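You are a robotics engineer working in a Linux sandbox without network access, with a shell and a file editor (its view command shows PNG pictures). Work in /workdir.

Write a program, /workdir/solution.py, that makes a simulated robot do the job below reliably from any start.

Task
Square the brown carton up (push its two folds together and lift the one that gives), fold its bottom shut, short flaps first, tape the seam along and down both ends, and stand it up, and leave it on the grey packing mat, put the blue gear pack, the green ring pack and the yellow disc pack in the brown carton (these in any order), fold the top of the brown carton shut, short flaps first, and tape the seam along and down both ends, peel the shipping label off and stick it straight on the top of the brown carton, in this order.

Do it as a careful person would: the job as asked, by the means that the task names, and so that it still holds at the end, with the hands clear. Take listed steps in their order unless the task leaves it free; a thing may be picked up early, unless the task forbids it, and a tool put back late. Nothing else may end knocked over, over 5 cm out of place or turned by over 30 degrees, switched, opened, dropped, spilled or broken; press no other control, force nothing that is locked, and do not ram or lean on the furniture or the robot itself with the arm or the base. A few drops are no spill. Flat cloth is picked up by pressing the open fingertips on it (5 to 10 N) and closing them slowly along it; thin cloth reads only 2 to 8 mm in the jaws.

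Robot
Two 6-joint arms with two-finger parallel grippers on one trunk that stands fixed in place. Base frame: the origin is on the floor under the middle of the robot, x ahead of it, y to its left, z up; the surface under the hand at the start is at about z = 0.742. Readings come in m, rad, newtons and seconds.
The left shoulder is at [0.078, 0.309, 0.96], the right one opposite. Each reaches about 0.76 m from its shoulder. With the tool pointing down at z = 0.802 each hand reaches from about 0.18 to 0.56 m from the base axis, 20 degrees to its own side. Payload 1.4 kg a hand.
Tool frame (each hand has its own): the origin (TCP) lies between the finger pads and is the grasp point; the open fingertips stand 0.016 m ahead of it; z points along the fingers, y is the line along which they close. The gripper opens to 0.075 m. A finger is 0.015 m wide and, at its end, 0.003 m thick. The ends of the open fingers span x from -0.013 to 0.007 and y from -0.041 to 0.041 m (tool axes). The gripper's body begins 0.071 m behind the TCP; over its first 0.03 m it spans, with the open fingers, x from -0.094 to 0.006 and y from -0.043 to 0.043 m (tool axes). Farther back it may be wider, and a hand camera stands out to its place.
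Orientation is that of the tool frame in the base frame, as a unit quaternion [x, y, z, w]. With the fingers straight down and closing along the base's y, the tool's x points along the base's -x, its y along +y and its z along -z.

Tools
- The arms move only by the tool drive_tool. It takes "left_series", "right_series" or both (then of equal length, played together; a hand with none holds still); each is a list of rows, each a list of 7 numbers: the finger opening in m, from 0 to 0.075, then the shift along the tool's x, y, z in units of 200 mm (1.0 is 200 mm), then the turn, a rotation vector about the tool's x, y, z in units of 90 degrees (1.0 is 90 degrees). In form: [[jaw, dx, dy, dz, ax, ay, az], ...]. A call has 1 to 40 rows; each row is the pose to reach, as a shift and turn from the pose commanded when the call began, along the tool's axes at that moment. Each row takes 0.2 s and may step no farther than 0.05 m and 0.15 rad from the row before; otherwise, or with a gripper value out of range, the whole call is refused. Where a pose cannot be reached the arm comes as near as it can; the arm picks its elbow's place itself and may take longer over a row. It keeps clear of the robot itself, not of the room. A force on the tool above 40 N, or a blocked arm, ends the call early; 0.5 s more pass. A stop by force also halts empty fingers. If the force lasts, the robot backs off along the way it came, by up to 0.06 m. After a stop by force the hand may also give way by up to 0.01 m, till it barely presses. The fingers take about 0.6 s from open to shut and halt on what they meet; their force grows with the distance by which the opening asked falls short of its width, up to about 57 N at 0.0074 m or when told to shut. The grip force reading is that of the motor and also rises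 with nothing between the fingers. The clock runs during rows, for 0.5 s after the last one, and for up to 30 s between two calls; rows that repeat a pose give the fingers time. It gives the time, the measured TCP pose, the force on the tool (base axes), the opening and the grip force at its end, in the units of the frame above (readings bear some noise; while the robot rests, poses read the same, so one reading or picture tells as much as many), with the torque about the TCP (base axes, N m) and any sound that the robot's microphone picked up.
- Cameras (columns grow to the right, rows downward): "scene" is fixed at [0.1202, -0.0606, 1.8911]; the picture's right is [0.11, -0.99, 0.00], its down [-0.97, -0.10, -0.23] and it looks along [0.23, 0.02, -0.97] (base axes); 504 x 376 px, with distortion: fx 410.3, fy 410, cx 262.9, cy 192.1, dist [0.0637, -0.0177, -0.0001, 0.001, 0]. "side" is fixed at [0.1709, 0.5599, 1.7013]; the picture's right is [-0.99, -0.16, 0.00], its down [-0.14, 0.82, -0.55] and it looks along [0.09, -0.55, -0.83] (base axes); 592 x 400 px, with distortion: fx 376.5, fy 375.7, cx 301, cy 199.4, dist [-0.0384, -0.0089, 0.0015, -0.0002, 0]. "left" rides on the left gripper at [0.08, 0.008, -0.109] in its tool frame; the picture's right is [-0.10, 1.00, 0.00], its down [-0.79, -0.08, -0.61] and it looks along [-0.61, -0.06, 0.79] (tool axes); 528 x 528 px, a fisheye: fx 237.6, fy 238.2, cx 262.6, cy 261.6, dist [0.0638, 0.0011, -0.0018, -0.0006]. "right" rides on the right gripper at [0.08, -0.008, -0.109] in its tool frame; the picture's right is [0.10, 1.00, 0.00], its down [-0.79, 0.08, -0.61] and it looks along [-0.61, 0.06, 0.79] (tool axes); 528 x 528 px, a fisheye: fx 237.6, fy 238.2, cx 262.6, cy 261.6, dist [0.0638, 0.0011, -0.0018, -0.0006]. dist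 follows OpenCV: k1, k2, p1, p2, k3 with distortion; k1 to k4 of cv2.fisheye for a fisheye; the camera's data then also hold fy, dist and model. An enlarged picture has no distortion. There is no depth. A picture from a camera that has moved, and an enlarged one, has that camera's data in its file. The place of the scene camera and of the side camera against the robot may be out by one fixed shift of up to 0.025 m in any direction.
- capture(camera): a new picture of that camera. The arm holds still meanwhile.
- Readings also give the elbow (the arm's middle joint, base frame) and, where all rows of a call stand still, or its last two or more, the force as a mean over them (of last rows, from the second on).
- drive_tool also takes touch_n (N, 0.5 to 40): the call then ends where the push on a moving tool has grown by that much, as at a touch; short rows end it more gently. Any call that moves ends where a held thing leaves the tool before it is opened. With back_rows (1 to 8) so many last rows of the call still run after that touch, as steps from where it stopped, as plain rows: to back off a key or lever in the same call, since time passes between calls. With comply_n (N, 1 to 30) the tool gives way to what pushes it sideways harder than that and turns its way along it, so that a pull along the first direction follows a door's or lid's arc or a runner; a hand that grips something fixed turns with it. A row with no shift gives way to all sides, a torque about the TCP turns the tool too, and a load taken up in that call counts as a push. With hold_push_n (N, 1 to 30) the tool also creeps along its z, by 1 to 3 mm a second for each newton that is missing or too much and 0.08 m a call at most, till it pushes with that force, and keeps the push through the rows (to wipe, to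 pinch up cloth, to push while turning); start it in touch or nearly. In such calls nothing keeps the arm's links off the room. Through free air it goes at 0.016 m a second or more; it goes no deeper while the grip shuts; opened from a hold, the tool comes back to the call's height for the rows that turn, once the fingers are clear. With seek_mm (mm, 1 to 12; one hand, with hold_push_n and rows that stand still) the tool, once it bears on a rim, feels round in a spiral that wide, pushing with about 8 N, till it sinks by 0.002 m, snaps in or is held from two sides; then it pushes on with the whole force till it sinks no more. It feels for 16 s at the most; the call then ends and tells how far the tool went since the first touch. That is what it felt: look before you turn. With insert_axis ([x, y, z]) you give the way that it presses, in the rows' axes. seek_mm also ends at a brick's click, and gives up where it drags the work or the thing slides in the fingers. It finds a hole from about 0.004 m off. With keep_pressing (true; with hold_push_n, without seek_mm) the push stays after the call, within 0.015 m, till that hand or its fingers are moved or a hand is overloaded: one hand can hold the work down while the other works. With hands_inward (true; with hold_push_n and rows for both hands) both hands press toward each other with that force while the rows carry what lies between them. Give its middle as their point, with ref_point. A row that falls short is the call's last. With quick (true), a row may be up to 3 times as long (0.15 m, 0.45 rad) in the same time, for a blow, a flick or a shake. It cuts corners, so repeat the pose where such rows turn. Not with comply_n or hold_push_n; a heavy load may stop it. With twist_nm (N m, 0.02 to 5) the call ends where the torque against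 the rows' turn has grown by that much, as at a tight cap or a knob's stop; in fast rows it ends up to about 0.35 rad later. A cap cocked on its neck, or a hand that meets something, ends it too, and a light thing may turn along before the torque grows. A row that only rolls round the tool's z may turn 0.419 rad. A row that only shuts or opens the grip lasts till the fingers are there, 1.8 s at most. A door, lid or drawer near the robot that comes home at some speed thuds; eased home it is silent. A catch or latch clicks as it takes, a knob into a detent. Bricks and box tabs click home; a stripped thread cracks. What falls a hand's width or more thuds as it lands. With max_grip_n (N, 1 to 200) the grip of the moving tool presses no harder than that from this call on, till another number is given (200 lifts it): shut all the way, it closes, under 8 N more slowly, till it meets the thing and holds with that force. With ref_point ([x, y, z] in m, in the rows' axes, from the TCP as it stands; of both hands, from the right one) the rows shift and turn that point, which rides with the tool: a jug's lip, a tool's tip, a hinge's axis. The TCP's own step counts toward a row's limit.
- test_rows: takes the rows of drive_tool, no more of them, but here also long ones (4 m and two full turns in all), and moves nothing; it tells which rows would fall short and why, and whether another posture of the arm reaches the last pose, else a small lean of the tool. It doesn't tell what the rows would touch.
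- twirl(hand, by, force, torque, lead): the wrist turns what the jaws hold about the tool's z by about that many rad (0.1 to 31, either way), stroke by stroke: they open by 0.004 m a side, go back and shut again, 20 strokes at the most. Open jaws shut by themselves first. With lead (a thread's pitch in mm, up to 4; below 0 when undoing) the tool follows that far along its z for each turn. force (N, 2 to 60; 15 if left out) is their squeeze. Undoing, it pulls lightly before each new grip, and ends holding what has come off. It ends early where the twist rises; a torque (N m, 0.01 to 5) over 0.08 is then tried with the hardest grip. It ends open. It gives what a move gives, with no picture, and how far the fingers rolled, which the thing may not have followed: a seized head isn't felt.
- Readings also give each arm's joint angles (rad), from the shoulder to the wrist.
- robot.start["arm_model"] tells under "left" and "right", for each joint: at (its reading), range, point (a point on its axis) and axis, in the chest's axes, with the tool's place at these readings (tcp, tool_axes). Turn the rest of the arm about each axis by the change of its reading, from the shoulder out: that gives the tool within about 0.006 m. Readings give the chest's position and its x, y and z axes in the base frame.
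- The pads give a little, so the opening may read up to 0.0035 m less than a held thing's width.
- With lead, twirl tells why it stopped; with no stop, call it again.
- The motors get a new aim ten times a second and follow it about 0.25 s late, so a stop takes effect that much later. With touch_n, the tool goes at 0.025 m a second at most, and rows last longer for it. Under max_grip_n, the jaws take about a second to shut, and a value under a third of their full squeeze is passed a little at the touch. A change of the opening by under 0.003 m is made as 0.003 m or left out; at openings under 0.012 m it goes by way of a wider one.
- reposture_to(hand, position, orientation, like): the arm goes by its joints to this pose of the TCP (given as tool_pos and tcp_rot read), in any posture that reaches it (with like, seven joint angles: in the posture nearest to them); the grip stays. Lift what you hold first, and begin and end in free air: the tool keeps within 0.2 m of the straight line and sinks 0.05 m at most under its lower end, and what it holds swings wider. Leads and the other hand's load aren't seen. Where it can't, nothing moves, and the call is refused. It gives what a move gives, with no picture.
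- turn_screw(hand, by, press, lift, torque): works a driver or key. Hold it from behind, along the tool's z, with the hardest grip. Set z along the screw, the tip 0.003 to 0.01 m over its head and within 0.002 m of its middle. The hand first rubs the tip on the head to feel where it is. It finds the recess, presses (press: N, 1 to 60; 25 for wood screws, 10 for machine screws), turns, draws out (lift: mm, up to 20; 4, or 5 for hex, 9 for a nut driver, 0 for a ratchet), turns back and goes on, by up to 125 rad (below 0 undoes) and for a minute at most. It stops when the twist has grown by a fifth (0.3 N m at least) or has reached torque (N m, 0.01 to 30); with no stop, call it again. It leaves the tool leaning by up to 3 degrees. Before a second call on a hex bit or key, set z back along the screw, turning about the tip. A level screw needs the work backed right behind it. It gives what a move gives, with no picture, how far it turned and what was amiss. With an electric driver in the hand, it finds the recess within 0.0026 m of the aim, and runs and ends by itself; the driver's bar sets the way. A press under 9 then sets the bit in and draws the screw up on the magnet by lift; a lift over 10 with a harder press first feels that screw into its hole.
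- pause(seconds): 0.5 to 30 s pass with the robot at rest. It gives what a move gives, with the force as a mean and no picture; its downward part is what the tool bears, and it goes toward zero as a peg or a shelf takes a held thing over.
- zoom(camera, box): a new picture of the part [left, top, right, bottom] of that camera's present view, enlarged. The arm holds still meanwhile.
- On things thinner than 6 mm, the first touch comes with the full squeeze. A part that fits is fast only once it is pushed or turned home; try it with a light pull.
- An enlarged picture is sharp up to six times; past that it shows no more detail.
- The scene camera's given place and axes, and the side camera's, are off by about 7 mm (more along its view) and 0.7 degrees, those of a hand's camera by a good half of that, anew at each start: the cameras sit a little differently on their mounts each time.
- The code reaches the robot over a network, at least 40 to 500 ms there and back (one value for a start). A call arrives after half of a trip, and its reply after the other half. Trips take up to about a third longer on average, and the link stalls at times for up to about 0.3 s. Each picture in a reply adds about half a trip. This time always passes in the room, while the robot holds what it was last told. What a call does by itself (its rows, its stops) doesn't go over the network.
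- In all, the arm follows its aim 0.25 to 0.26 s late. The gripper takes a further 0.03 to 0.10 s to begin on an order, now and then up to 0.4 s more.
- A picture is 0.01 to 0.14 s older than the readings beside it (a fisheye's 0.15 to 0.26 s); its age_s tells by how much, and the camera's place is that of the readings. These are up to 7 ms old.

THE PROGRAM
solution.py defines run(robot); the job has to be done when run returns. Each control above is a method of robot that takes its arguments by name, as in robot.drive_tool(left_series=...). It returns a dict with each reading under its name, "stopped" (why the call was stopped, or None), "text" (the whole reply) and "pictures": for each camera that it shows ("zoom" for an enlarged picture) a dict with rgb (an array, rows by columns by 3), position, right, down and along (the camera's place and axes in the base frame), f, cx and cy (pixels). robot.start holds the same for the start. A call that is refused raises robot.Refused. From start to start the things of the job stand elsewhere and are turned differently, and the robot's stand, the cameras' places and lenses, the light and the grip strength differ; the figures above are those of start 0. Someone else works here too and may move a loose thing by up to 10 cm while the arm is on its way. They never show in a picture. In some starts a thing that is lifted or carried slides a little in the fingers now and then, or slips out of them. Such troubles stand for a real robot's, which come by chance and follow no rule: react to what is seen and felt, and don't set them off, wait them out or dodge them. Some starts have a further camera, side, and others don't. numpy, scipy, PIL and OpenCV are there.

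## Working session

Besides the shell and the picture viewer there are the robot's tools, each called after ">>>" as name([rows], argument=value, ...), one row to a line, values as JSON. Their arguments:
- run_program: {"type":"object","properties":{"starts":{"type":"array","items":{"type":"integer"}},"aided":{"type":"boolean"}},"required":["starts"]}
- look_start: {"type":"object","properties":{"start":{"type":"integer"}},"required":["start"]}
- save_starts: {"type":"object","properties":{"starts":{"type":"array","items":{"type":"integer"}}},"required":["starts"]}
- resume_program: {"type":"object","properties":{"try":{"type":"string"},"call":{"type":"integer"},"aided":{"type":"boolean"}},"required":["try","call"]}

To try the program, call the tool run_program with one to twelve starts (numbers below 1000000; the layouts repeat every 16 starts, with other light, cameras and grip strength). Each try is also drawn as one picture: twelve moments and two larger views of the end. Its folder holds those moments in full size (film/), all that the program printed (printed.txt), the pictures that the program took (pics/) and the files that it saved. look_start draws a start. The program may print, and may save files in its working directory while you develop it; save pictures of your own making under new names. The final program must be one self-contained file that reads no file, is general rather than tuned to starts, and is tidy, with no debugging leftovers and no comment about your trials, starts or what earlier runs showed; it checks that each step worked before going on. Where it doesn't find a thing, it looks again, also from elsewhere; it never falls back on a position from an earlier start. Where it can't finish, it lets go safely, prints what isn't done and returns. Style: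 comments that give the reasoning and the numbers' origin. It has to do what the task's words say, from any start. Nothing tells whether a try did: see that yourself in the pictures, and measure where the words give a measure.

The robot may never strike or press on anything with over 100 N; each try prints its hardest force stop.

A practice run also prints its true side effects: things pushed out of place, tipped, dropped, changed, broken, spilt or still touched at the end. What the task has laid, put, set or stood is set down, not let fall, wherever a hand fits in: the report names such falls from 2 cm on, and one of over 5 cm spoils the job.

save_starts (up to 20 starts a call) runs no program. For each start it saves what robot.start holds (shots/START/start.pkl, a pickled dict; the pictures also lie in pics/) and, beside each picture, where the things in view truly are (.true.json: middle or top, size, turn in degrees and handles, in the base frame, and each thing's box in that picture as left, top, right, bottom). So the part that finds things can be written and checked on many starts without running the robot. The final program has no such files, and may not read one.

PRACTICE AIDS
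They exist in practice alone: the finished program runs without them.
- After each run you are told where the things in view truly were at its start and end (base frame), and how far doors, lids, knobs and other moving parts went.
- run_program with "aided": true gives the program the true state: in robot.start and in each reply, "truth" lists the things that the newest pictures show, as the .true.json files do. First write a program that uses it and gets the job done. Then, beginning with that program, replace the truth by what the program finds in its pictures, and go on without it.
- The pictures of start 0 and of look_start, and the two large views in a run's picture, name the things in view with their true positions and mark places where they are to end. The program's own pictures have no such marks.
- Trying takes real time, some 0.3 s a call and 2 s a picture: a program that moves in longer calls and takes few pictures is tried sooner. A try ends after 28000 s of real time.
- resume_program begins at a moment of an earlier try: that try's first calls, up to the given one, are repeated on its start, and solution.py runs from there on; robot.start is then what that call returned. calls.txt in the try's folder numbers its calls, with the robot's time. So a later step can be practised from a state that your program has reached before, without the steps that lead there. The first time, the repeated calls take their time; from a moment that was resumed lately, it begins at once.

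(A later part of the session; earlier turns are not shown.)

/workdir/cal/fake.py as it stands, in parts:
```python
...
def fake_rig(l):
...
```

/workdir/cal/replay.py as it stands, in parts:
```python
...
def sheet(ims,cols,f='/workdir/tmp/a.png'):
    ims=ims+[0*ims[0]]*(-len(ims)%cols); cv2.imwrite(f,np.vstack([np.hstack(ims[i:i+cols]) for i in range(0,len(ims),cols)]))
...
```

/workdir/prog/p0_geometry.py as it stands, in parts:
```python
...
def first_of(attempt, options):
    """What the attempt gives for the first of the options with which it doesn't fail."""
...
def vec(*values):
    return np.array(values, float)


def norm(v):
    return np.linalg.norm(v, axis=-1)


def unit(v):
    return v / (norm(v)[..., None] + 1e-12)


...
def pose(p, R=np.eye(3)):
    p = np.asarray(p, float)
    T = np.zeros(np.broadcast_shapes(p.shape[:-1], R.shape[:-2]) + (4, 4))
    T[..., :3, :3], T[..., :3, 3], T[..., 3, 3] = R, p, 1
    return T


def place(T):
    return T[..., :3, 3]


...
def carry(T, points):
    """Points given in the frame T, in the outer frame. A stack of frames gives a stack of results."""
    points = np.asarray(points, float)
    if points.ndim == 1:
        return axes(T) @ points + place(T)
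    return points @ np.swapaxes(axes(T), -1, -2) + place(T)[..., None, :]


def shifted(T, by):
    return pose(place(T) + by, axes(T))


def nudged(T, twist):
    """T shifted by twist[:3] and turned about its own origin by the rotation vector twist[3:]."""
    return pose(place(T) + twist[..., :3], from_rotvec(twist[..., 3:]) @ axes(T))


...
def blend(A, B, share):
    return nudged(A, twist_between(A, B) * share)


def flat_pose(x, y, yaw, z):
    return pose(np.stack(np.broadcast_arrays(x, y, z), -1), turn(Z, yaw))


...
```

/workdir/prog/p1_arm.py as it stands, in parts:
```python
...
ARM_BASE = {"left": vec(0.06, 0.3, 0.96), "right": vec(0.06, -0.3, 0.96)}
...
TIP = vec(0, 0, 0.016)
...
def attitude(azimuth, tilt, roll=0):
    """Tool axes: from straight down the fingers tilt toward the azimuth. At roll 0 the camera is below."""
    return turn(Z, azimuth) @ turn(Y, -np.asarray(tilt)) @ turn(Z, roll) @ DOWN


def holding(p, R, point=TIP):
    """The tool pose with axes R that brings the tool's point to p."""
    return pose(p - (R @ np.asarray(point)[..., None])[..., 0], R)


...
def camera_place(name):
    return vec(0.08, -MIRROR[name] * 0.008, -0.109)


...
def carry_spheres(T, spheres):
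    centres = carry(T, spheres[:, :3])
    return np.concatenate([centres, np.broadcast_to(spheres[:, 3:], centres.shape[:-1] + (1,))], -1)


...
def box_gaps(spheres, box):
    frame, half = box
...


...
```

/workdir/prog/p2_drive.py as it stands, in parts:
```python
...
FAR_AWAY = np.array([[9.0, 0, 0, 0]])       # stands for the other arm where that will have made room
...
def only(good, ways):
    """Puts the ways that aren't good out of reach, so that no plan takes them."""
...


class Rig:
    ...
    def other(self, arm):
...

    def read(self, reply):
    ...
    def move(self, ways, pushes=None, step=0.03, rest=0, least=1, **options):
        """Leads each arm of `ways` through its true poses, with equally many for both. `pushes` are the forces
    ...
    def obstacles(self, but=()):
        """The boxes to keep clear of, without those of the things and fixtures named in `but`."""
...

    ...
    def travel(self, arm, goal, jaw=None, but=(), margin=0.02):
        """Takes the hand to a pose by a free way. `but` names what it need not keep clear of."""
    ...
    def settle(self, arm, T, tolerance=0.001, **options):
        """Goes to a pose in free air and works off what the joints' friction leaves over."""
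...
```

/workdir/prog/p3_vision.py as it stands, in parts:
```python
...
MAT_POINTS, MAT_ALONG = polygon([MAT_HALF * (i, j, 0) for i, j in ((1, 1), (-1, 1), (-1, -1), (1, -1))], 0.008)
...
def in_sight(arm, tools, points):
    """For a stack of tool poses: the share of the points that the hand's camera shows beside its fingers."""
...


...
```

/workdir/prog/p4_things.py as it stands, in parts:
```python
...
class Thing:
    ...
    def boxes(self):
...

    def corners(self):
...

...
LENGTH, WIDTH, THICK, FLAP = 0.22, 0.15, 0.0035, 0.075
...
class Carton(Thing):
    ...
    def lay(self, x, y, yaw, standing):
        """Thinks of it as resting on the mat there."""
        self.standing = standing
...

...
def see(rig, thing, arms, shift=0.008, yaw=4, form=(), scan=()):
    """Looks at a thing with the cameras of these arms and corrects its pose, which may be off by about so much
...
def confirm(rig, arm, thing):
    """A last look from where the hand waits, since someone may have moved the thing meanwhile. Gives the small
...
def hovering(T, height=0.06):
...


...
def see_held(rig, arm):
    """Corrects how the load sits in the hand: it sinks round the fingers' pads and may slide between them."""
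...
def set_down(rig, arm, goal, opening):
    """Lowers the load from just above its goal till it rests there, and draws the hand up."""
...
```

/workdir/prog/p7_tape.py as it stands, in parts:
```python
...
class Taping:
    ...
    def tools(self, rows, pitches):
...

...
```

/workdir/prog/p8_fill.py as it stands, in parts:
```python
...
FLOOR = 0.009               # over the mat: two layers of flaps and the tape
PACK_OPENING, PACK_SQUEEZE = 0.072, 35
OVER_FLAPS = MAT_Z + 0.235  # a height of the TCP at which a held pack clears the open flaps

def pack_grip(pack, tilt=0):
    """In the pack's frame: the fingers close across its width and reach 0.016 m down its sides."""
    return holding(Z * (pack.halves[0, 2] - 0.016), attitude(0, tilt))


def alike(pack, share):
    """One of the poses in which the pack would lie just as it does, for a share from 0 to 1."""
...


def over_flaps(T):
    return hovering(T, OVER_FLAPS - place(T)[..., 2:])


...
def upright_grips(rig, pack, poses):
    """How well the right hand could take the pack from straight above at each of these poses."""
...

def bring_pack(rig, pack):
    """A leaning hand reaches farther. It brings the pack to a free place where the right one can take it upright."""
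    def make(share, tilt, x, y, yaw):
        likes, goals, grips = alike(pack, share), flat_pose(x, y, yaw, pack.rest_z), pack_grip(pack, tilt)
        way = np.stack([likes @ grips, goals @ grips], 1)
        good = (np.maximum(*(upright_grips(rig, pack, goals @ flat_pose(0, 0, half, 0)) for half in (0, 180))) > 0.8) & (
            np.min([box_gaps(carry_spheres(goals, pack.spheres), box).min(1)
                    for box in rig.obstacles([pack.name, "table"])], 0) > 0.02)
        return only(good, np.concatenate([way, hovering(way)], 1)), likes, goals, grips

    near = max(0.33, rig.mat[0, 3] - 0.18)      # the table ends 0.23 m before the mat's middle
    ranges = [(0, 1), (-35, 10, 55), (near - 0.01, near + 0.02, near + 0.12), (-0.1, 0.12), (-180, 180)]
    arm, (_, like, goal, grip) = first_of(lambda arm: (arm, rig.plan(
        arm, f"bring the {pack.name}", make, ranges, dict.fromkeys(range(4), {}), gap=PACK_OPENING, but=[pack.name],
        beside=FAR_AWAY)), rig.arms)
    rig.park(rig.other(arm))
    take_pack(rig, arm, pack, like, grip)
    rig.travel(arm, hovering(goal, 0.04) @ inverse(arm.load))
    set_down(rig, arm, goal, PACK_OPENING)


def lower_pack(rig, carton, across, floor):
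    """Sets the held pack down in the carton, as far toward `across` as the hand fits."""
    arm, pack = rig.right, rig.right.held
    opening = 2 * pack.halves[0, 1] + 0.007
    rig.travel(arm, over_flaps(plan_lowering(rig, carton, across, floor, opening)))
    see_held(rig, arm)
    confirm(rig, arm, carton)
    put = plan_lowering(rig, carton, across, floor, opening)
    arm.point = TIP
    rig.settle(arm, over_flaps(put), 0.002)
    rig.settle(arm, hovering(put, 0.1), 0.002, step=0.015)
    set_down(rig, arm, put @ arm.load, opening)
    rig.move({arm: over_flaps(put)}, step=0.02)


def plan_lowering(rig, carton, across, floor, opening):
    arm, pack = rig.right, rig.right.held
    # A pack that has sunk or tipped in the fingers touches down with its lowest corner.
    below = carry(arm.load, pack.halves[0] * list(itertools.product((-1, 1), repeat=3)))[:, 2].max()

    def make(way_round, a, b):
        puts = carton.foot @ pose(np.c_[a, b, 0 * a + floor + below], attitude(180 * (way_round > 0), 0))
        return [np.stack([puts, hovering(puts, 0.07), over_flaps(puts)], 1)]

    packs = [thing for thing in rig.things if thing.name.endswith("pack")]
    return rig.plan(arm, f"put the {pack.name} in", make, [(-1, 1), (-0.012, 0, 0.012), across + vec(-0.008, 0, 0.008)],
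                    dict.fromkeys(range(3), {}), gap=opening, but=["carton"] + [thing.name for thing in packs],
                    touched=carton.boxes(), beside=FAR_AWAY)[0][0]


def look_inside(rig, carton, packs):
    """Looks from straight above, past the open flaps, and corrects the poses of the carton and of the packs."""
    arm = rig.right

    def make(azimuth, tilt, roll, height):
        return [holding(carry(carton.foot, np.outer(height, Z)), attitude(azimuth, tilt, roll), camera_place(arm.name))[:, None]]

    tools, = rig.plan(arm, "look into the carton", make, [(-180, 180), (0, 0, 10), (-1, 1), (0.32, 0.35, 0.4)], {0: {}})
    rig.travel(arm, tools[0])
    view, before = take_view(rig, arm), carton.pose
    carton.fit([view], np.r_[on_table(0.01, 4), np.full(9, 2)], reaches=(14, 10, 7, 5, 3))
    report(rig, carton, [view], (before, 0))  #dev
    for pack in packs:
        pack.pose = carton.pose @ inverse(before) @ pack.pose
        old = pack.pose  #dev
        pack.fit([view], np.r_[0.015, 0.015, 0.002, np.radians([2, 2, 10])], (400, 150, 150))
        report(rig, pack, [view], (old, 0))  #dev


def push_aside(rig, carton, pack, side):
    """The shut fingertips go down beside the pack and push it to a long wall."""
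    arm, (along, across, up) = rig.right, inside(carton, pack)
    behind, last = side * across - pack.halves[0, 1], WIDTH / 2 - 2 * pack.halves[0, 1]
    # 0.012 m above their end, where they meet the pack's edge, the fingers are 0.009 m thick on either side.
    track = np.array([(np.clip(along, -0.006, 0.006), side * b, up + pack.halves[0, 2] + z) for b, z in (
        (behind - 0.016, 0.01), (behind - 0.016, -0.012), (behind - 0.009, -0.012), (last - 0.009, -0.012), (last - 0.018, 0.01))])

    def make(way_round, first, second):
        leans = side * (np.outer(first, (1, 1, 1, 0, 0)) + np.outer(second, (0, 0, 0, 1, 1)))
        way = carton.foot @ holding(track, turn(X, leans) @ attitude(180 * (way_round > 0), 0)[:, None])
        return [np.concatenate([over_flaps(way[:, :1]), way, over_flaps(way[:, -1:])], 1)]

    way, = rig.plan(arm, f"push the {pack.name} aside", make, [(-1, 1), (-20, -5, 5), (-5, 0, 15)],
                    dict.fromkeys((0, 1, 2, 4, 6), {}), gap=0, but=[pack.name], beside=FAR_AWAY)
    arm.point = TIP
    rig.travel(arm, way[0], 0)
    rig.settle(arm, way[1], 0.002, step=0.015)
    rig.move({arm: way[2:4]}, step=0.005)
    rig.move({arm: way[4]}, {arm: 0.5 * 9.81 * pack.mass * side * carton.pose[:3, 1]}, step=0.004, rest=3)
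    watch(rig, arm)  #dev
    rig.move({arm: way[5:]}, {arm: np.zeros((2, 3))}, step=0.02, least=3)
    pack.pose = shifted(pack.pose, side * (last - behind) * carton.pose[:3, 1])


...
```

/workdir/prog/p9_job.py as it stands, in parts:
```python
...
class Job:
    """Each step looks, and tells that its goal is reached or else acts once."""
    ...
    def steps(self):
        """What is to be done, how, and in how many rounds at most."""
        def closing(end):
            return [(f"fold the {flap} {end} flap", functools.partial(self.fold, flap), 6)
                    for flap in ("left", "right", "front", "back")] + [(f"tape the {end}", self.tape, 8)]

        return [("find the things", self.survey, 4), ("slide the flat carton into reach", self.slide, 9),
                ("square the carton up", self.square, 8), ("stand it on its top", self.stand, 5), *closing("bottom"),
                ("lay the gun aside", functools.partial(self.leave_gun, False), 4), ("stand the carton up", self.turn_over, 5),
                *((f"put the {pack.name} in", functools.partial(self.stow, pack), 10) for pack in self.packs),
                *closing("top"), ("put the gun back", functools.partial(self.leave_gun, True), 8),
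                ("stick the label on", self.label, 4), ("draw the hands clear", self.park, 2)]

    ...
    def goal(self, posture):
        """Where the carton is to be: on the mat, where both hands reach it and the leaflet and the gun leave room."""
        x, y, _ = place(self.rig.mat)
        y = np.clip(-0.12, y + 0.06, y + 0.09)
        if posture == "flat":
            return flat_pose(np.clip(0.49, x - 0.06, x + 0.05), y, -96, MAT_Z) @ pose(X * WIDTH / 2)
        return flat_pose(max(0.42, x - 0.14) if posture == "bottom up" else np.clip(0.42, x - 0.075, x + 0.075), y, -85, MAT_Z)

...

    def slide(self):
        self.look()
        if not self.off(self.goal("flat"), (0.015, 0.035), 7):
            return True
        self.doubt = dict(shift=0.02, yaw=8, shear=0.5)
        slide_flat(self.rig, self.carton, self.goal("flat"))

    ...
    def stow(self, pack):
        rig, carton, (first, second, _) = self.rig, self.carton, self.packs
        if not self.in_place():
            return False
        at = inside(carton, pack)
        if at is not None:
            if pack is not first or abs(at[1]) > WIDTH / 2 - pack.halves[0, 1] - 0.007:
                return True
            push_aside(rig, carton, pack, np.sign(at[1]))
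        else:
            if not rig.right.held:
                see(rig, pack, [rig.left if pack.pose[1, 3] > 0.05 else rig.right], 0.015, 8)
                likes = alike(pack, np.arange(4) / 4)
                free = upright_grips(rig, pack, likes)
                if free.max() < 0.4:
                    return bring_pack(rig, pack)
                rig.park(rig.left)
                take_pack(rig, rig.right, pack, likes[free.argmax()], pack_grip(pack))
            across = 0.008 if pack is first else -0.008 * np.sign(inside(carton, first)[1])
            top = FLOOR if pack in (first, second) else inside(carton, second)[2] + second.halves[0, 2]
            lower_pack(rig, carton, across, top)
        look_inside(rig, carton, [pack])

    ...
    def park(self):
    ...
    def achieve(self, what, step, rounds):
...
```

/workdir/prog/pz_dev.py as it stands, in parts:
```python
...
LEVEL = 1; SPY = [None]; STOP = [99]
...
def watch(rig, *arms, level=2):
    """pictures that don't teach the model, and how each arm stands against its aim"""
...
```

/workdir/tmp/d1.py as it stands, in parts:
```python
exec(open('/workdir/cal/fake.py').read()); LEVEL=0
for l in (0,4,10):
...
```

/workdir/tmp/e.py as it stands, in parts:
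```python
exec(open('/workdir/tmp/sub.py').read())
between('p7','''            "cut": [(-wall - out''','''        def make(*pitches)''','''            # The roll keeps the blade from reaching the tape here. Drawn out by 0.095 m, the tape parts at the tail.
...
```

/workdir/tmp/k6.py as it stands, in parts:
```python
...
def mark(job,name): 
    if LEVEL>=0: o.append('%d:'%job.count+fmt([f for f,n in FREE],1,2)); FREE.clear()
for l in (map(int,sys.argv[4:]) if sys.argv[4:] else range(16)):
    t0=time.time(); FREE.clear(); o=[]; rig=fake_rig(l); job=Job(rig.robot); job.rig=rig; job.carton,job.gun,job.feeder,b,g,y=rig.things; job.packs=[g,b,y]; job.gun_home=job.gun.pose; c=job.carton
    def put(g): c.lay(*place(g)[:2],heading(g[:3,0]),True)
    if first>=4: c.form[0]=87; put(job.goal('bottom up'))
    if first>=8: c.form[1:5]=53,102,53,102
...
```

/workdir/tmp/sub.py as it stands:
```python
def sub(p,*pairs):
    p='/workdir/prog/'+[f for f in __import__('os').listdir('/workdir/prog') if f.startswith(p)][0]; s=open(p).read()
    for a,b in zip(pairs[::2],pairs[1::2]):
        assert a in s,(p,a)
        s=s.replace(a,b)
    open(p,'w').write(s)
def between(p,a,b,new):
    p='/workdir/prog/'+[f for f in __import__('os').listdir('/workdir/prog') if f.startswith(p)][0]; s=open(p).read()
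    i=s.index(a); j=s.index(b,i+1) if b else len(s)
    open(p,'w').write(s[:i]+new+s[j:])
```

```bash
cd /workdir; python3 - <<'EOF'
exec(open('/workdir/tmp/sub.py').read())
sub('p8','''reach 0.016 m down its sides."""
    return holding(Z * (pack.halves[0, 2] - 0.016)''','''reach 0.014 m down its sides."""
    return holding(Z * (pack.halves[0, 2] - 0.014)''',
'''def over_flaps(T):
    return hovering(T, OVER_FLAPS - place(T)[..., 2:])
''','''def way_down(tools, lean):
    """From over the open flaps down to poses of the right hand. So high up, its wrist may have to lean outward."""
    outward = unit((place(tools) - ARM_BASE["right"]) * (1, 1, 0))
    tops = np.concatenate([(OVER_FLAPS - place(tools)[..., 2:]) * Z, np.cross(outward, Z) * np.radians(lean)[..., None]], -1)
    return np.stack([nudged(tools, tops * np.repeat(shares, 3)) for shares in ((1, 1), (0.65, 0.25), (0.3, 0), (0, 0))], -3)
''',
'> 0.8) & (','> 0.6) & (',
'''    near = max(0.33, rig.mat[0, 3] - 0.18)      # the table ends 0.23 m before the mat's middle
    ranges = [(0, 1), (-35, 10, 55), (near - 0.01, near + 0.02, near + 0.12), (-0.1, 0.12), (-180, 180)]''',
'''    near = max(0.27, rig.mat[0, 3] - 0.18)      # the table ends 0.23 m before the mat's middle
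    ranges = [(0, 1), (-35, 10, 55), (near, near + 0.02, near + 0.12), (-0.06, 0.15), (-180, 180)]''',
'''    set_down(rig, arm, goal, PACK_OPENING)
''','''    set_down(rig, arm, goal, PACK_OPENING)
    rig.park(rig.left)
''')
between('p8','def lower_pack','def look_inside','''def lower_pack(rig, carton, across, floor):
    """Takes the held pack down through the middle of the opening, then over to `across`, and sets it down."""
    arm, pack = rig.right, rig.right.held
    opening = 2 * pack.halves[0, 1] + 0.007
    packs = [thing.name for thing in rig.things if thing.name.endswith("pack")]

    def make(way_round, along, middle, lean):
        # A pack that has sunk or tipped in the fingers touches down with its lowest corner.
        below = carry(arm.load, pack.halves[0] * list(itertools.product((-1, 1), repeat=3)))[:, 2].max()
        puts = pose(np.c_[along, middle, 0 * along + floor + below], attitude(180 * (way_round > 0), 0))
        return way_down(carton.foot @ hovering(puts, 0.012), lean), carton.foot @ shifted(puts, np.outer(across - middle, Y))

    def plan():
        return rig.plan(arm, f"put the {pack.name} in", make, [(-1, 1), (-0.012, 0, 0.012), (-0.01, 0, 0.01), (0, 0, 30)],
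                        dict.fromkeys(range(4), {}), gap=opening, but=["carton", *packs], touched=carton.boxes(),
                        beside=FAR_AWAY)

    rig.travel(arm, plan()[0][0])
    see_held(rig, arm)
    confirm(rig, arm, carton)
    way, put = plan()
    arm.point = TIP
    rig.travel(arm, way[0])
    rig.settle(arm, way[1], 0.002, step=0.015)
    rig.move({arm: [way[2], hovering(put, 0.04)]}, step=0.012)
    watch(rig, arm)  #dev
    set_down(rig, arm, put @ arm.load, opening)
    rig.move({arm: way[1::-1]}, step=0.02)


''')
sub('p8','''    def make(way_round, first, second):''','''    def make(way_round, first, second, lean):''',
'''        return [np.concatenate([over_flaps(way[:, :1]), way, over_flaps(way[:, -1:])], 1)]
''','''        return [np.concatenate([way_down(way[:, 0], lean), way[:, 1:-1], way_down(way[:, -1], lean)[:, ::-1]], 1)]
''','''[(-1, 1), (-20, -5, 5), (-5, 0, 15)],
                    dict.fromkeys((0, 1, 2, 4, 6), {}), gap=0, but=[pack.name], beside=FAR_AWAY)''',
'''[(-1, 1), (-20, -5, 5), (-5, 0, 15), (0, 0, 30)],
                    dict.fromkeys((0, 1, 2, 4, 6, 9, 10), {}), gap=0, but=["carton", pack.name],
                    touched=carton.boxes(), beside=FAR_AWAY)''',
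'''    rig.settle(arm, way[1], 0.002, step=0.015)
    rig.move({arm: way[2:4]}, step=0.005)
    rig.move({arm: way[4]}, {arm: 0.5''','''    rig.move({arm: way[1:3]}, step=0.02)
    rig.settle(arm, way[3], 0.002, step=0.015)
    rig.move({arm: way[4:6]}, step=0.005)
    rig.move({arm: way[6]}, {arm: 0.5''',
'''rig.move({arm: way[5:]}, {arm: np.zeros((2, 3))}, step=0.02, least=3)''','''rig.move({arm: way[7:]}, {arm: np.zeros((4, 3))}, step=0.02, least=2)''',
'''[(-180, 180), (0, 0, 10), (-1, 1), (0.32, 0.35, 0.4)]''','''[(-180, 180), (0, 15, 45), (-180, 180), (0.3, 0.34, 0.4)]''',
'''        return [holding(carry(carton.foot, np.outer(height, Z)), attitude(azimuth, tilt, roll), camera_place(arm.name))[:, None]]
''','''        tools = holding(carry(carton.foot, np.outer(height, Z)), attitude(azimuth, tilt, roll), camera_place(arm.name))
        return [only(in_sight(arm, tools, carton.corners()[:32]) > 0.95, tools[:, None])]
''')
sub('p9','''                see(rig, pack, [rig.left if pack.pose[1, 3] > 0.05 else rig.right], 0.015, 8)
''','''                first_of(lambda arm: see(rig, pack, [arm], 0.015, 8), rig.arms[::1 if pack.pose[1, 3] > 0.13 else -1])
''')
EOF
python3 - <<'EOF'
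import re
p='/workdir/tmp/k6.py'; s=open(p).read()
s=s.replace("for l in","_ach=Job.achieve\ndef achieve(self,what,step,rounds):\n    for _ in range(rounds):\n        try:\n            if step(): return True\n        except Mishap as e: o.append(str(e)); return False\nJob.achieve=achieve\n_print=print\ndef print(*a,**k):\n    if not str(a[0]).startswith(('Not done','The job')): _print(*a,**k)\nfor l in",1)
open(p,'w').write(s)
EOF
(timeout 550 python3 tmp/k6.py 1 11 13 0 1 2 3 4 5 6 7 > tmp/o1 2>&1 &  timeout 550 python3 tmp/k6.py 1 11 13 8 9 10 11 12 13 14 15 > tmp/o2 2>&1; wait); cat tmp/o1 tmp/o2 | cut -c1-250
```

```text
   plan r push the green pack aside 0.20 [0 -3 6 0] 4:T4#65=4 6:T6#77=4
0 [420 -160 794] 12:[1.00 0.42 0.42 1.00 0.20 1.00] 13:[0.84 0.33 0.33 1.00] 14:[0.53 0.51 1.00] 13s
   plan r push the green pack aside 0.16 [1 -3 5 2] 4:T4#67=3 6:T6#77=4
   plan r put the blue pack in 0.29 [1 1 -2 1] 2:T7#55=5 3:T9#89=-9
   plan r put the blue pack in 0.29 [0 1 -2 0] 2:T7#55=5 3:T9#89=-9
1 [420 -210 794] 12:[0.98 0.39 0.39 1.00 0.16 1.00] 13:[1.00 0.29 0.29 1.00] 14:[1.00 0.53 0.53 1.00] 14s
   plan r push the green pack aside 0.16 [1 -3 5 2] 4:T4#67=3 6:T6#77=4
   plan l bring the blue pack -0.49 [110 8 287 58 21] 2:reach
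   plan r bring the blue pack -0.59 [100 1 295 89 -23] 0:carton7#56=-11 2:carton7#56=-11
2 [420 -210 794] 12:[1.00 0.39 0.39 1.00 0.16 1.00] the right hand has no room to bring the blue pack 10s
   plan r push the green pack aside 0.23 [1 -4 6 1] 0:j4+ 4:T6#77=5 6:T6#77=5
3 [420 -120 794] 12:[0.43 0.44 1.00 0.23 1.00] 13:[1.00 0.36 0.36 1.00] 14:[1.00 0.53 0.52 1.00] 11s
   plan l bring the green pack -2.32 [1 3 0 56 112] 1:j6+ 3:j6+
   plan r bring the green pack -0.01 [69 7 0 17 155] 0:j6- 2:j6-
4 [510 -160 794] the right hand has no room to bring the green pack 3s
   plan r push the green pack aside 0.13 [226 -3 5 5] 4:T6#77=3 6:T6#77=3
   plan l bring the blue pack -3.51 [1 55 0 39 -54] 2:reach
   plan r bring the blue pack -0.48 [27 21 0 -60 -2] 2:reach
5 [460 -260 794] 12:[0.38 0.38 1.00 0.13 1.00] the right hand has no room to bring the blue pack 9s
   plan l bring the green pack 0.17 [155 -8 299 106 -34] 0:crossbar#51=3
   plan r push the green pack aside 0.20 [123 -3 6 0] 4:T4#67=4 6:T6#77=4
6 [420 -160 794] 12:[0.17 0.41 0.41 1.00 0.20 1.00] 13:[1.00 0.33 0.33 1.00] 14:[1.00 0.53 0.54 0.91] 15s
   plan r push the green pack aside 0.12 [-1 -3 4 3] 0:j4+ 4:T6#77=2 6:T6#77=3
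   plan r put the blue pack in 0.28 [47 1 -2 6] 0:j4+ 2:T7#55=5 3:T9#89=-9
   plan r put the blue pack in 0.28 [-1 -1 -0 4] 0:j4+ 2:T5#55=4 3:T11#89=-8
   plan l bring the yellow pack -0.38 [1 55 0 38 -68] 0:carton7#55=-6
7 [510 -210 794] 12:[1.00 0.38 0.38 1.00 0.12 1.00] 13:[1.00 0.28 0.28 1.00] 14:[-0.38 0.71 0.50 0.52 0.79] 12s
   plan r push the green pack aside 0.24 [1 -4 6 8] 4:T4#66=5 6:T6#77=5
8 [420 -120 794] 12:[1.00 0.43 0.44 0.52 0.24 1.00] 13:[1.00 0.36 0.36 1.00] 14:[1.00 0.52 0.52 0.88] 12s
   plan r push the green pack aside 0.20 [158 -3 6 0] 4:T4#64=4 6:T6#77=5
9 [420 -160 794] 12:[1.00 0.42 0.41 0.92 0.20 1.00] 13:[1.00 0.33 0.33 1.00] 14:[1.00 0.53 0.53 1.00] 13s
   plan r push the green pack aside 0.27 [0 -4 7 5] 4:T4#66=5 6:T6#77=7
10 [420 -90 794] 12:[0.90 0.43 0.44 0.53 0.27 1.00] 13:[1.00 0.38 0.39 1.00] 14:[1.00 0.52 0.51 1.00] 11s
   plan r push the green pack aside 0.20 [265 -4 6 276] 4:T4#66=4 6:T6#77=5
11 [420 -160 794] 12:[0.42 0.42 1.00 0.20 1.00] 13:[0.54 0.33 0.32 1.00] 14:[1.00 0.53 0.53 1.00] 13s
   plan r push the green pack aside 0.20 [0 -3 6 0] 4:T4#65=4 6:T6#77=4
12 [420 -160 794] 12:[0.63 0.42 0.42 1.00 0.20 1.00] 13:[0.81 0.33 0.33 1.00] 14:[1.00 0.52 0.53 1.00] 15s
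   plan r push the green pack aside 0.23 [1 -4 6 1] 0:j4+ 4:T6#77=5 6:T6#77=5
   plan l bring the blue pack -0.33 [1 -35 0 80 36] 0:j6- 2:j6-
13 [420 -120 794] 12:[0.43 0.44 1.00 0.23 1.00] 13:[-0.33 0.61 0.36 0.36 1.00] 14:[1.00 0.52 0.53 1.00] 13s
   plan l bring the green pack -0.00 [1 4 300 -21 16] 0:j6- 2:j6-
   plan r bring the green pack -0.00 [1 7 0 3 16] 0:j6- 2:j6-
14 [420 -210 794] the right hand has no room to bring the green pack 3s
   plan r push the green pack aside 0.20 [158 -3 6 0] 4:T4#64=4 6:T6#77=5
   plan l bring the blue pack 0.04 [0 46 289 22 -112] 0:yellow0#75=1
15 [420 -160 794] 12:[1.00 0.42 0.41 0.92 0.20 1.00] 13:[0.04 0.78 0.34 0.33 1.00] 14:[0.50 0.53 1.00] 14s
```

```bash
cd /workdir; cat > tmp/d2.py <<'EOF'
exec(open('/workdir/cal/fake.py').read()); LEVEL=0
ims=[]
for l in range(16):
    rig=fake_rig(l); job=Job(rig.robot); job.rig=rig; job.carton,job.gun,job.feeder,b,g,y=rig.things; c=job.carton
    im=np.full((330,400,3),255,np.uint8); px=lambda p:(np.c_[(.45-p[:,1]),(.95-p[:,0])]*340).astype(np.int32)
    def draw(pts,col): cv2.polylines(im,[cv2.convexHull(px(pts))],True,col,1)
    draw(carry(rig.mat,MAT_POINTS),(150,150,150)); draw(carry(rig.mat,[(-.23,.65,0),(.49,.65,0),(.49,-.65,0),(-.23,-.65,0)]),(200,200,200)); draw(c.corners(),(180,200,230))
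    for t,col in zip(rig.things[1:],((0,0,255),(0,0,0),(255,0,0),(0,160,0),(0,200,220))): draw(t.corners(),col)
    G=job.goal('flat'); c.lay(*place(G)[:2],-96,False); draw(c.corners(),(200,150,200))
    c.form[0]=90
    for k,col in (('bottom up',(40,90,150)),('upright',(0,50,90))): G=job.goal(k); c.lay(*place(G)[:2],-85,True); draw(c.corners(),col)
    for a in ARM_BASE.values(): cv2.circle(im,px(a[None])[0].tolist(),int(.47*340),(230,230,230))
    cv2.putText(im,str(l),(5,20),0,.6,(0,0,0)); ims.append(im[30:])
    cv2.putText(ims[-1],str(l),(5,20),0,.6,(0,0,0))
sheet(ims,4)
EOF
python3 tmp/d2.py
```

```text
(no output)
```

View /workdir/tmp/a.png

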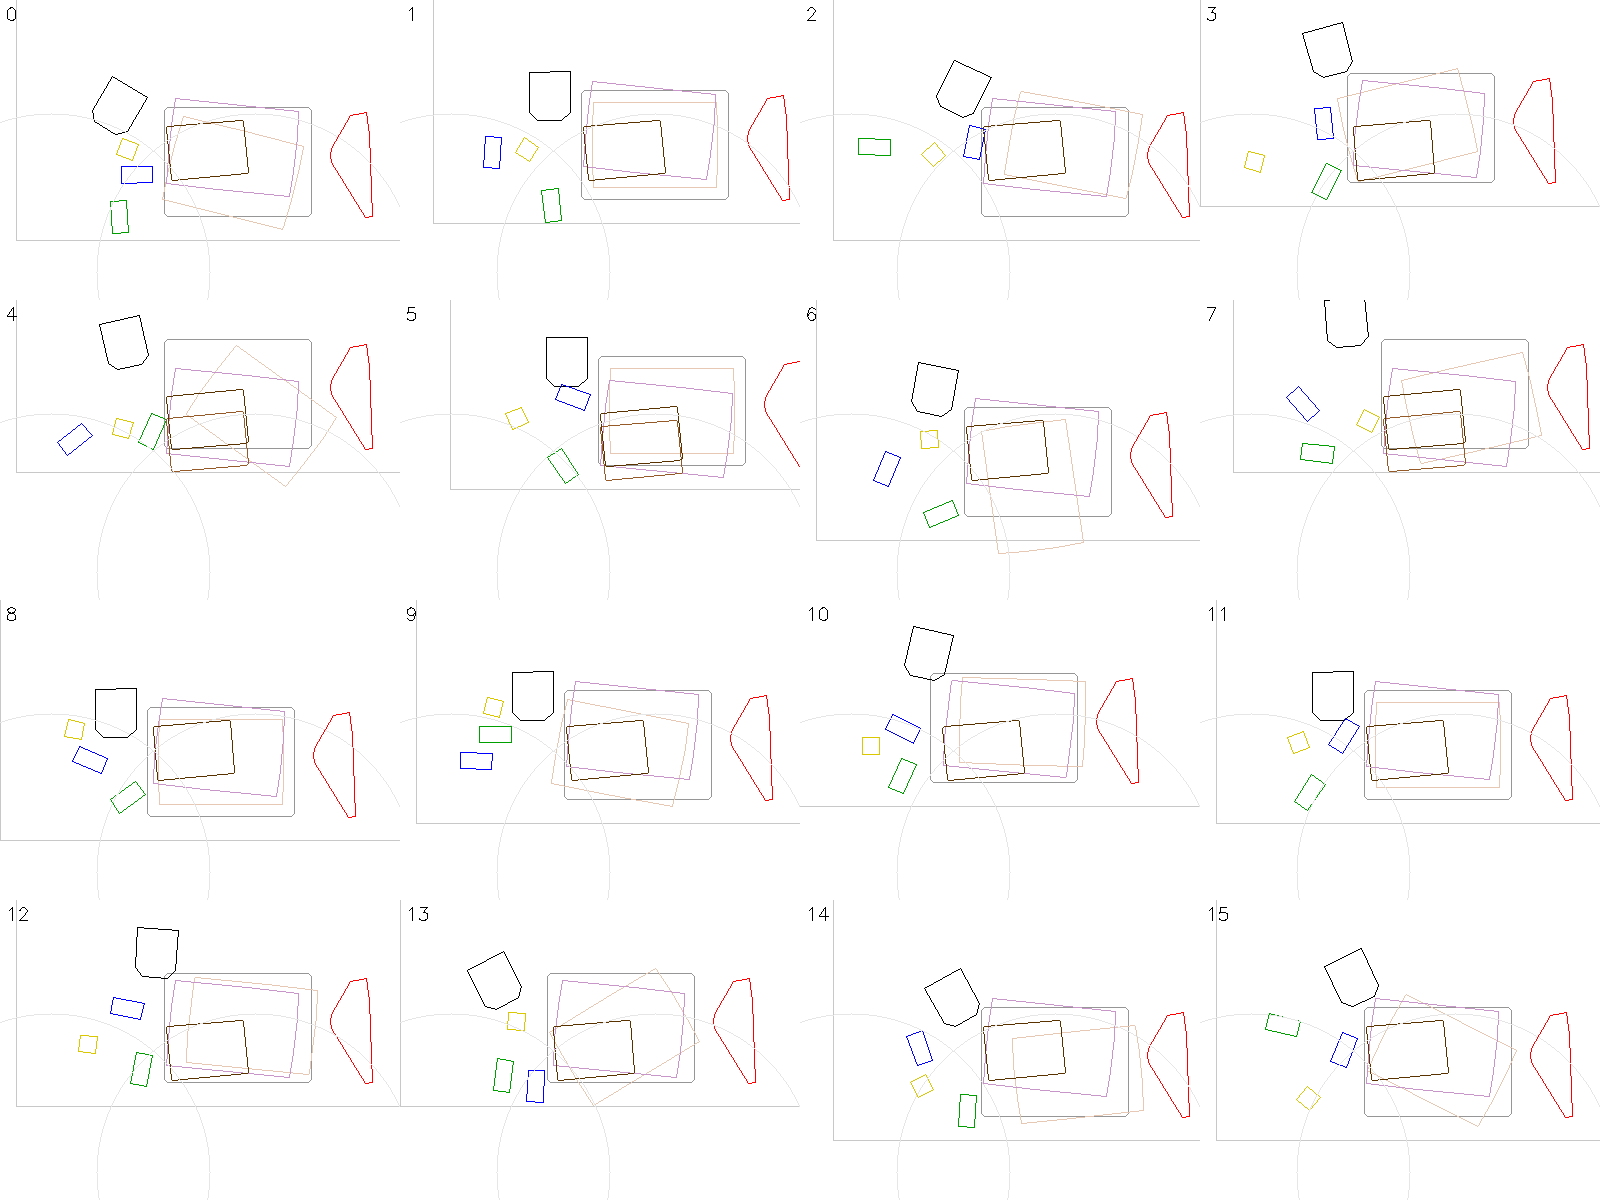

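```bash
cd /workdir; python3 - <<'EOF'
exec(open('/workdir/tmp/sub.py').read())
sub('p8','PACK_OPENING, PACK_SQUEEZE = 0.072, 35','PACK_OPENING, PACK_SQUEEZE = 0.066, 35',
'def pack_grip(pack, tilt=0):','def pack_grip(pack, tilt=0, along=0):',
'''holding(Z * (pack.halves[0, 2] - 0.014), attitude(0, tilt))''','''holding(np.multiply.outer(along, X) + Z * (pack.halves[0, 2] - 0.014), attitude(0, tilt))''')
between('p8','def bring_pack','    rig.park(rig.other(arm))','''def free_spots(rig, pack):
    """Poses on the table, the freest first; if possible, only those at which the right hand takes the pack upright."""
    near = max(0.25, rig.mat[0, 3] - 0.18)      # the table ends 0.23 m before the mat's middle
    spots = flat_pose(*np.mgrid[near:near + 0.17:0.02, -0.08:0.24:0.02, 0:360:22.5].reshape(3, -1), pack.rest_z)
    gap = np.min([box_gaps(carry_spheres(spots, pack.spheres), box).min(1) for box in rig.obstacles([pack.name, "table"])], 0)
    spots = spots[np.argsort(-gap)][:max((gap > 0.025).sum(), 1)]
    ready = spots[upright_grips(rig, pack, spots) > 0.6]
    return ready if len(ready) else spots


def bring_pack(rig, pack, spots):
    """A leaning hand reaches farther. It brings the pack to one of the spots."""
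    def make(share, tilt, along, rank, way_round):
        likes, grips = alike(pack, share), pack_grip(pack, tilt, along * (pack.halves[0, 0] - 0.016))
        goals = spots[(rank * len(spots)).astype(int)] @ flat_pose(0, 0, 180 * (way_round > 0), 0)
        way = np.stack([likes @ grips, goals @ grips], 1)
        return np.concatenate([way, hovering(way)], 1), likes, goals, grips

    arm, (_, like, goal, grip) = first_of(lambda arm: (arm, rig.plan(
        arm, f"bring the {pack.name}", make, [(0, 1), (-35, 10, 60), (-1, 0, 1), (0, 0, 0.999), (-1, 1)],
        dict.fromkeys(range(4), {}), gap=PACK_OPENING, but=[pack.name], beside=FAR_AWAY)), rig.arms)
''')
sub('p9','''return bring_pack(rig, pack)''','''return bring_pack(rig, pack, free_spots(rig, pack))''',
'''                first_of(lambda arm: see(rig, pack, [arm], 0.015, 8), rig.arms[::1 if pack.pose[1, 3] > 0.13 else -1])
''','''                self.see_pack(pack)
''',
'''    def slide(self):''','''    def see_pack(self, pack):
        first_of(lambda arm: see(self.rig, pack, [arm], 0.015, 8), self.rig.arms[::1 if pack.pose[1, 3] > 0.13 else -1])

    def make_room(self):
        """Moves a pack that the standing carton would come too near to, for its own sake or for the hand's."""
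        rig, ends = self.rig, [self.goal(posture) for posture in ("bottom up", "upright")]
        space = blend(*ends, 0.5), vec(LENGTH / 2 + 0.005, WIDTH / 2 + 0.005 + norm(place(ends[0]) - place(ends[1])) / 2, 0.18)
        for pack in self.packs:
            gap = box_gaps(carry_spheres(pack.pose, pack.spheres), space).min()
            rig.boxes["carton's space"] = space
            hindered = gap < 0.025 or gap < 0.06 and upright_grips(rig, pack, alike(pack, np.arange(4) / 4)).max() < 0.5
            spots = free_spots(rig, pack) if hindered else None
            del rig.boxes["carton's space"]
            if hindered:
                self.see_pack(pack)
                return bring_pack(rig, pack, spots)
        return True

    def slide(self):''',
'''("find the things", self.survey, 4), ("slide the flat carton into reach", self.slide, 9),
                ("square''','''("find the things", self.survey, 4), ("make room", self.make_room, 6),
                ("slide the flat carton into reach", self.slide, 9), ("square''')
p='/workdir/tmp/k6.py'; s=open(p).read()
s=s.replace("    if first>=4: c","    job.count=1; job.achieve('room',job.make_room,6); mark(job,'')\n    if first>=4: c")
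for a in (19,18,14,11,9,8,4): s=s.replace('first>=%d:'%a,'first>%d:'%a)
open(p,'w').write(s)
EOF
cat > tmp/all.sh <<'EOF'
#!/bin/bash
cd /workdir; (timeout 570 python3 tmp/k6.py $1 $2 $3 0 1 2 3 4 5 6 7 > tmp/o1 2>&1 &  timeout 570 python3 tmp/k6.py $1 $2 $3 8 9 10 11 12 13 14 15 > tmp/o2 2>&1; wait); cat tmp/o1 tmp/o2 | cut -c1-260
EOF
chmod +x tmp/all.sh; tmp/all.sh 1 12 14 | grep -v "aside\|put the"
```

```text
0 [420 -160 794] 1:[1.00] 13:[0.96 0.42 0.42 1.00 0.20 1.00] 14:[0.33 0.33 1.00] 15:[0.53 0.52 0.92] 12s
1 [420 -210 794] 1:[] 13:[1.00 0.39 0.39 1.00 0.16 1.00] 14:[1.00 0.29 0.29 1.00] 15:[1.00 0.53 0.53 1.00] 14s
2 [420 -210 794] 1:[1.00] 13:[1.00 0.38 0.39 1.00 0.16 1.00] 14:[0.29 0.29 1.00] 15:[0.52 0.53 1.00] 12s
3 [420 -120 794] 1:[1.00] 13:[0.43 0.44 0.52 0.24 1.00] 14:[1.00 0.36 0.36 1.00] 15:[1.00 0.52 0.52 0.88] 10s
4 [510 -160 794] 1:[1.00] 13:[0.39 0.39 0.49 0.17 1.00] 14:[1.00 0.30 0.28 0.67] 15:[1.00 0.53 0.53 0.96] 10s
   plan l bring the blue pack -3.26 [1 60 1 4 0] 2:reach
5 [460 -260 794] 1:[-3.26 1.00] 13:[0.38 0.38 1.00 0.13 0.76] 14:[0.28 0.28 1.00] 15:[1.00 0.53 0.53 1.00] 12s
   plan l bring the green pack 0.29 [0 -4 110 32 -1] 0:crossbar#51=5
6 [420 -160 794] 1:[] 13:[0.29 0.41 0.41 1.00 0.20 1.00] 14:[1.00 0.33 0.33 1.00] 15:[1.00 0.53 0.54 0.91] 14s
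7 [510 -210 794] 1:[1.00] 13:[1.00 0.38 0.38 0.67 0.12 1.00] 14:[1.00 0.28 0.28 0.86] 15:[0.53 0.52 0.65] 10s
8 [420 -120 794] 1:[1.00] 13:[0.43 0.44 0.52 0.24 1.00] 14:[1.00 0.36 0.36 1.00] 15:[1.00 0.52 0.52 0.88] 12s
9 [420 -160 794] 1:[] 13:[1.00 0.42 0.41 0.92 0.20 1.00] 14:[1.00 0.33 0.33 1.00] 15:[1.00 0.53 0.53 1.00] 13s
10 [420 -90 794] 1:[] 13:[1.00 0.43 0.44 0.53 0.27 1.00] 14:[1.00 0.39 0.38 0.96] 15:[1.00 0.53 0.52 1.00] 11s
11 [420 -160 794] 1:[1.00] 13:[0.41 0.42 1.00 0.20 1.00] 14:[0.33 0.33 1.00] 15:[1.00 0.53 0.52 0.98] 12s
12 [420 -160 794] 1:[1.00] 13:[0.42 0.41 0.92 0.20 1.00] 14:[0.85 0.33 0.33 1.00] 15:[1.00 0.53 0.53 1.00] 12s
13 [420 -120 794] 1:[1.00] 13:[0.43 0.44 0.52 0.24 1.00] 14:[0.36 0.36 0.99] 15:[0.93 0.53 0.53 1.00] 10s
14 [420 -210 794] 1:[1.00] 13:[0.39 0.39 1.00 0.16 1.00] 14:[1.00 0.29 0.29 1.00] 15:[0.53 0.52 1.00] 12s
15 [420 -160 794] 1:[1.00] 13:[1.00 0.41 0.41 1.00 0.20 1.00] 14:[0.33 0.33 1.00] 15:[0.52 0.53 1.00] 12s
```

```bash
cd /workdir; tmp/all.sh 1 15 18; tmp/all.sh 1 21 22
```

```text
0 [420 -160 794] 1:[1.00] 16:[0.91] 17:[0.80] 18:[1.00] 19:[1.00] 5s
1 [420 -210 794] 1:[] 16:[0.96] 17:[0.75] 18:[1.00] 19:[0.94] 3s
2 [420 -210 794] 1:[1.00] 16:[0.95] 17:[0.73] 18:[1.00] 19:[0.92] 4s
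3 [420 -120 794] 1:[1.00] 16:[0.84] 17:[0.81] 18:[1.00] 19:[1.00] 3s
4 [510 -160 794] 1:[1.00] 16:[0.94] 17:[0.81] 18:[1.00] 19:[0.74] 3s
   plan l bring the blue pack -3.26 [1 60 1 4 0] 2:reach
5 [460 -260 794] 1:[-3.26 1.00] 16:[0.93] 17:[0.83] 18:[1.00] 19:[0.57] 4s
6 [420 -160 794] 1:[] 16:[0.93] 17:[0.75] 18:[1.00] 19:[0.98] 3s
7 [510 -210 794] 1:[1.00] 16:[0.92] 17:[0.74] 18:[1.00] 19:[0.48] 4s
8 [420 -120 794] 1:[1.00] 16:[0.84] 17:[0.81] 18:[1.00] 19:[1.00] 4s
9 [420 -160 794] 1:[] 16:[0.93] 17:[0.75] 18:[1.00] 19:[0.98] 3s
10 [420 -90 794] 1:[] 16:[0.77] 17:[0.80] 18:[1.00] 19:[1.00] 3s
11 [420 -160 794] 1:[1.00] 16:[0.92] 17:[0.76] 18:[1.00] 19:[0.97] 4s
12 [420 -160 794] 1:[1.00] 16:[0.91] 17:[0.80] 18:[1.00] 19:[1.00] 4s
13 [420 -120 794] 1:[1.00] 16:[0.84] 17:[0.81] 18:[1.00] 19:[1.00] 3s
14 [420 -210 794] 1:[1.00] 16:[0.95] 17:[0.73] 18:[1.00] 19:[0.92] 4s
15 [420 -160 794] 1:[1.00] 16:[0.91] 17:[0.80] 18:[1.00] 19:[1.00] 5s
   label gap 0.003
   plan r press the label 0.15 [18 23 -90] 1:arm14#0
0 [420 -160 794] 1:[1.00] 21:[0.90] 22:[0.15 1.00] 23:[] 2s
   label gap 0.003
   plan r press the label 0.15 [16 29 -88] 1:arm15#0
1 [420 -210 794] 1:[] 21:[0.90] 22:[0.15 1.00] 23:[] 2s
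   label gap 0.003
   plan r press the label 0.15 [36 26 -90] 1:arm14#21
2 [420 -210 794] 1:[1.00] 21:[0.90] 22:[0.15 1.00] 23:[] 2s
   label gap 0.003
   plan r press the label 0.16 [16 33 -90] 1:arm15#0
3 [420 -120 794] 1:[1.00] 21:[0.90] 22:[0.16 1.00] 23:[] 2s
   label gap 0.003
   plan r press the label 0.16 [18 32 -90] 1:arm15#0
4 [510 -160 794] 1:[1.00] 21:[0.90] 22:[0.16 1.00] 23:[] 2s
   plan l bring the blue pack -3.26 [1 60 1 4 0] 2:reach
5 [460 -260 794] 1:[-3.26 1.00] the left camera finds no place to look from 1s
   label gap 0.003
   plan r press the label 0.15 [18 24 -89] 1:arm14#0
6 [420 -160 794] 1:[] 21:[0.90] 22:[0.15 1.00] 23:[] 2s
   label gap 0.003
   plan r press the label 0.14 [25 27 -90] 1:arm14#0
7 [510 -210 794] 1:[1.00] 21:[0.90] 22:[0.14 1.00] 23:[] 2s
   label gap 0.003
   plan r press the label 0.15 [13 25 -90] 1:arm15#0
8 [420 -120 794] 1:[1.00] 21:[0.90] 22:[0.15 1.00] 23:[] 2s
   label gap 0.003
   plan r press the label 0.15 [14 26 -89] 1:arm15#0
9 [420 -160 794] 1:[] 21:[0.90] 22:[0.15 1.00] 23:[] 2s
   label gap 0.003
   plan r press the label 0.15 [18 24 -89] 1:arm14#0
10 [420 -90 794] 1:[] 21:[0.90] 22:[0.15 1.00] 23:[] 2s
   label gap 0.003
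   plan r press the label 0.15 [23 28 -89] 1:arm15#0
11 [420 -160 794] 1:[1.00] 21:[0.90] 22:[0.15 1.00] 23:[] 2s
   label gap 0.003
   plan r press the label 0.15 [18 23 -90] 1:arm14#0
12 [420 -160 794] 1:[1.00] 21:[0.90] 22:[0.15 1.00] 23:[] 2s
   label gap 0.003
   plan r press the label 0.14 [43 28 -90] 1:arm14#0
13 [420 -120 794] 1:[1.00] 21:[0.89] 22:[0.14 1.00] 23:[] 2s
   plan l peel the label -0.52 [-3 58 -1 -116] 1:carton7#57=-10 3:reach
   plan r peel the label -0.51 [-4 52 -1 -0] 0:carton7#46=-3 1:carton7#54=-8
14 [420 -210 794] 1:[1.00] the right hand has no room to peel the label 3s
   plan l peel the label -0.10 [-20 61 1 -0] 0:j6+ 1:carton3#23=-2 3:j6+
   label gap 0.003
   plan l press the label 0.10 [-24 26 89] 1:arm13#49
15 [420 -160 794] 1:[1.00] 21:[-0.10 0.42] the left hand has no room to press the label 3s
```

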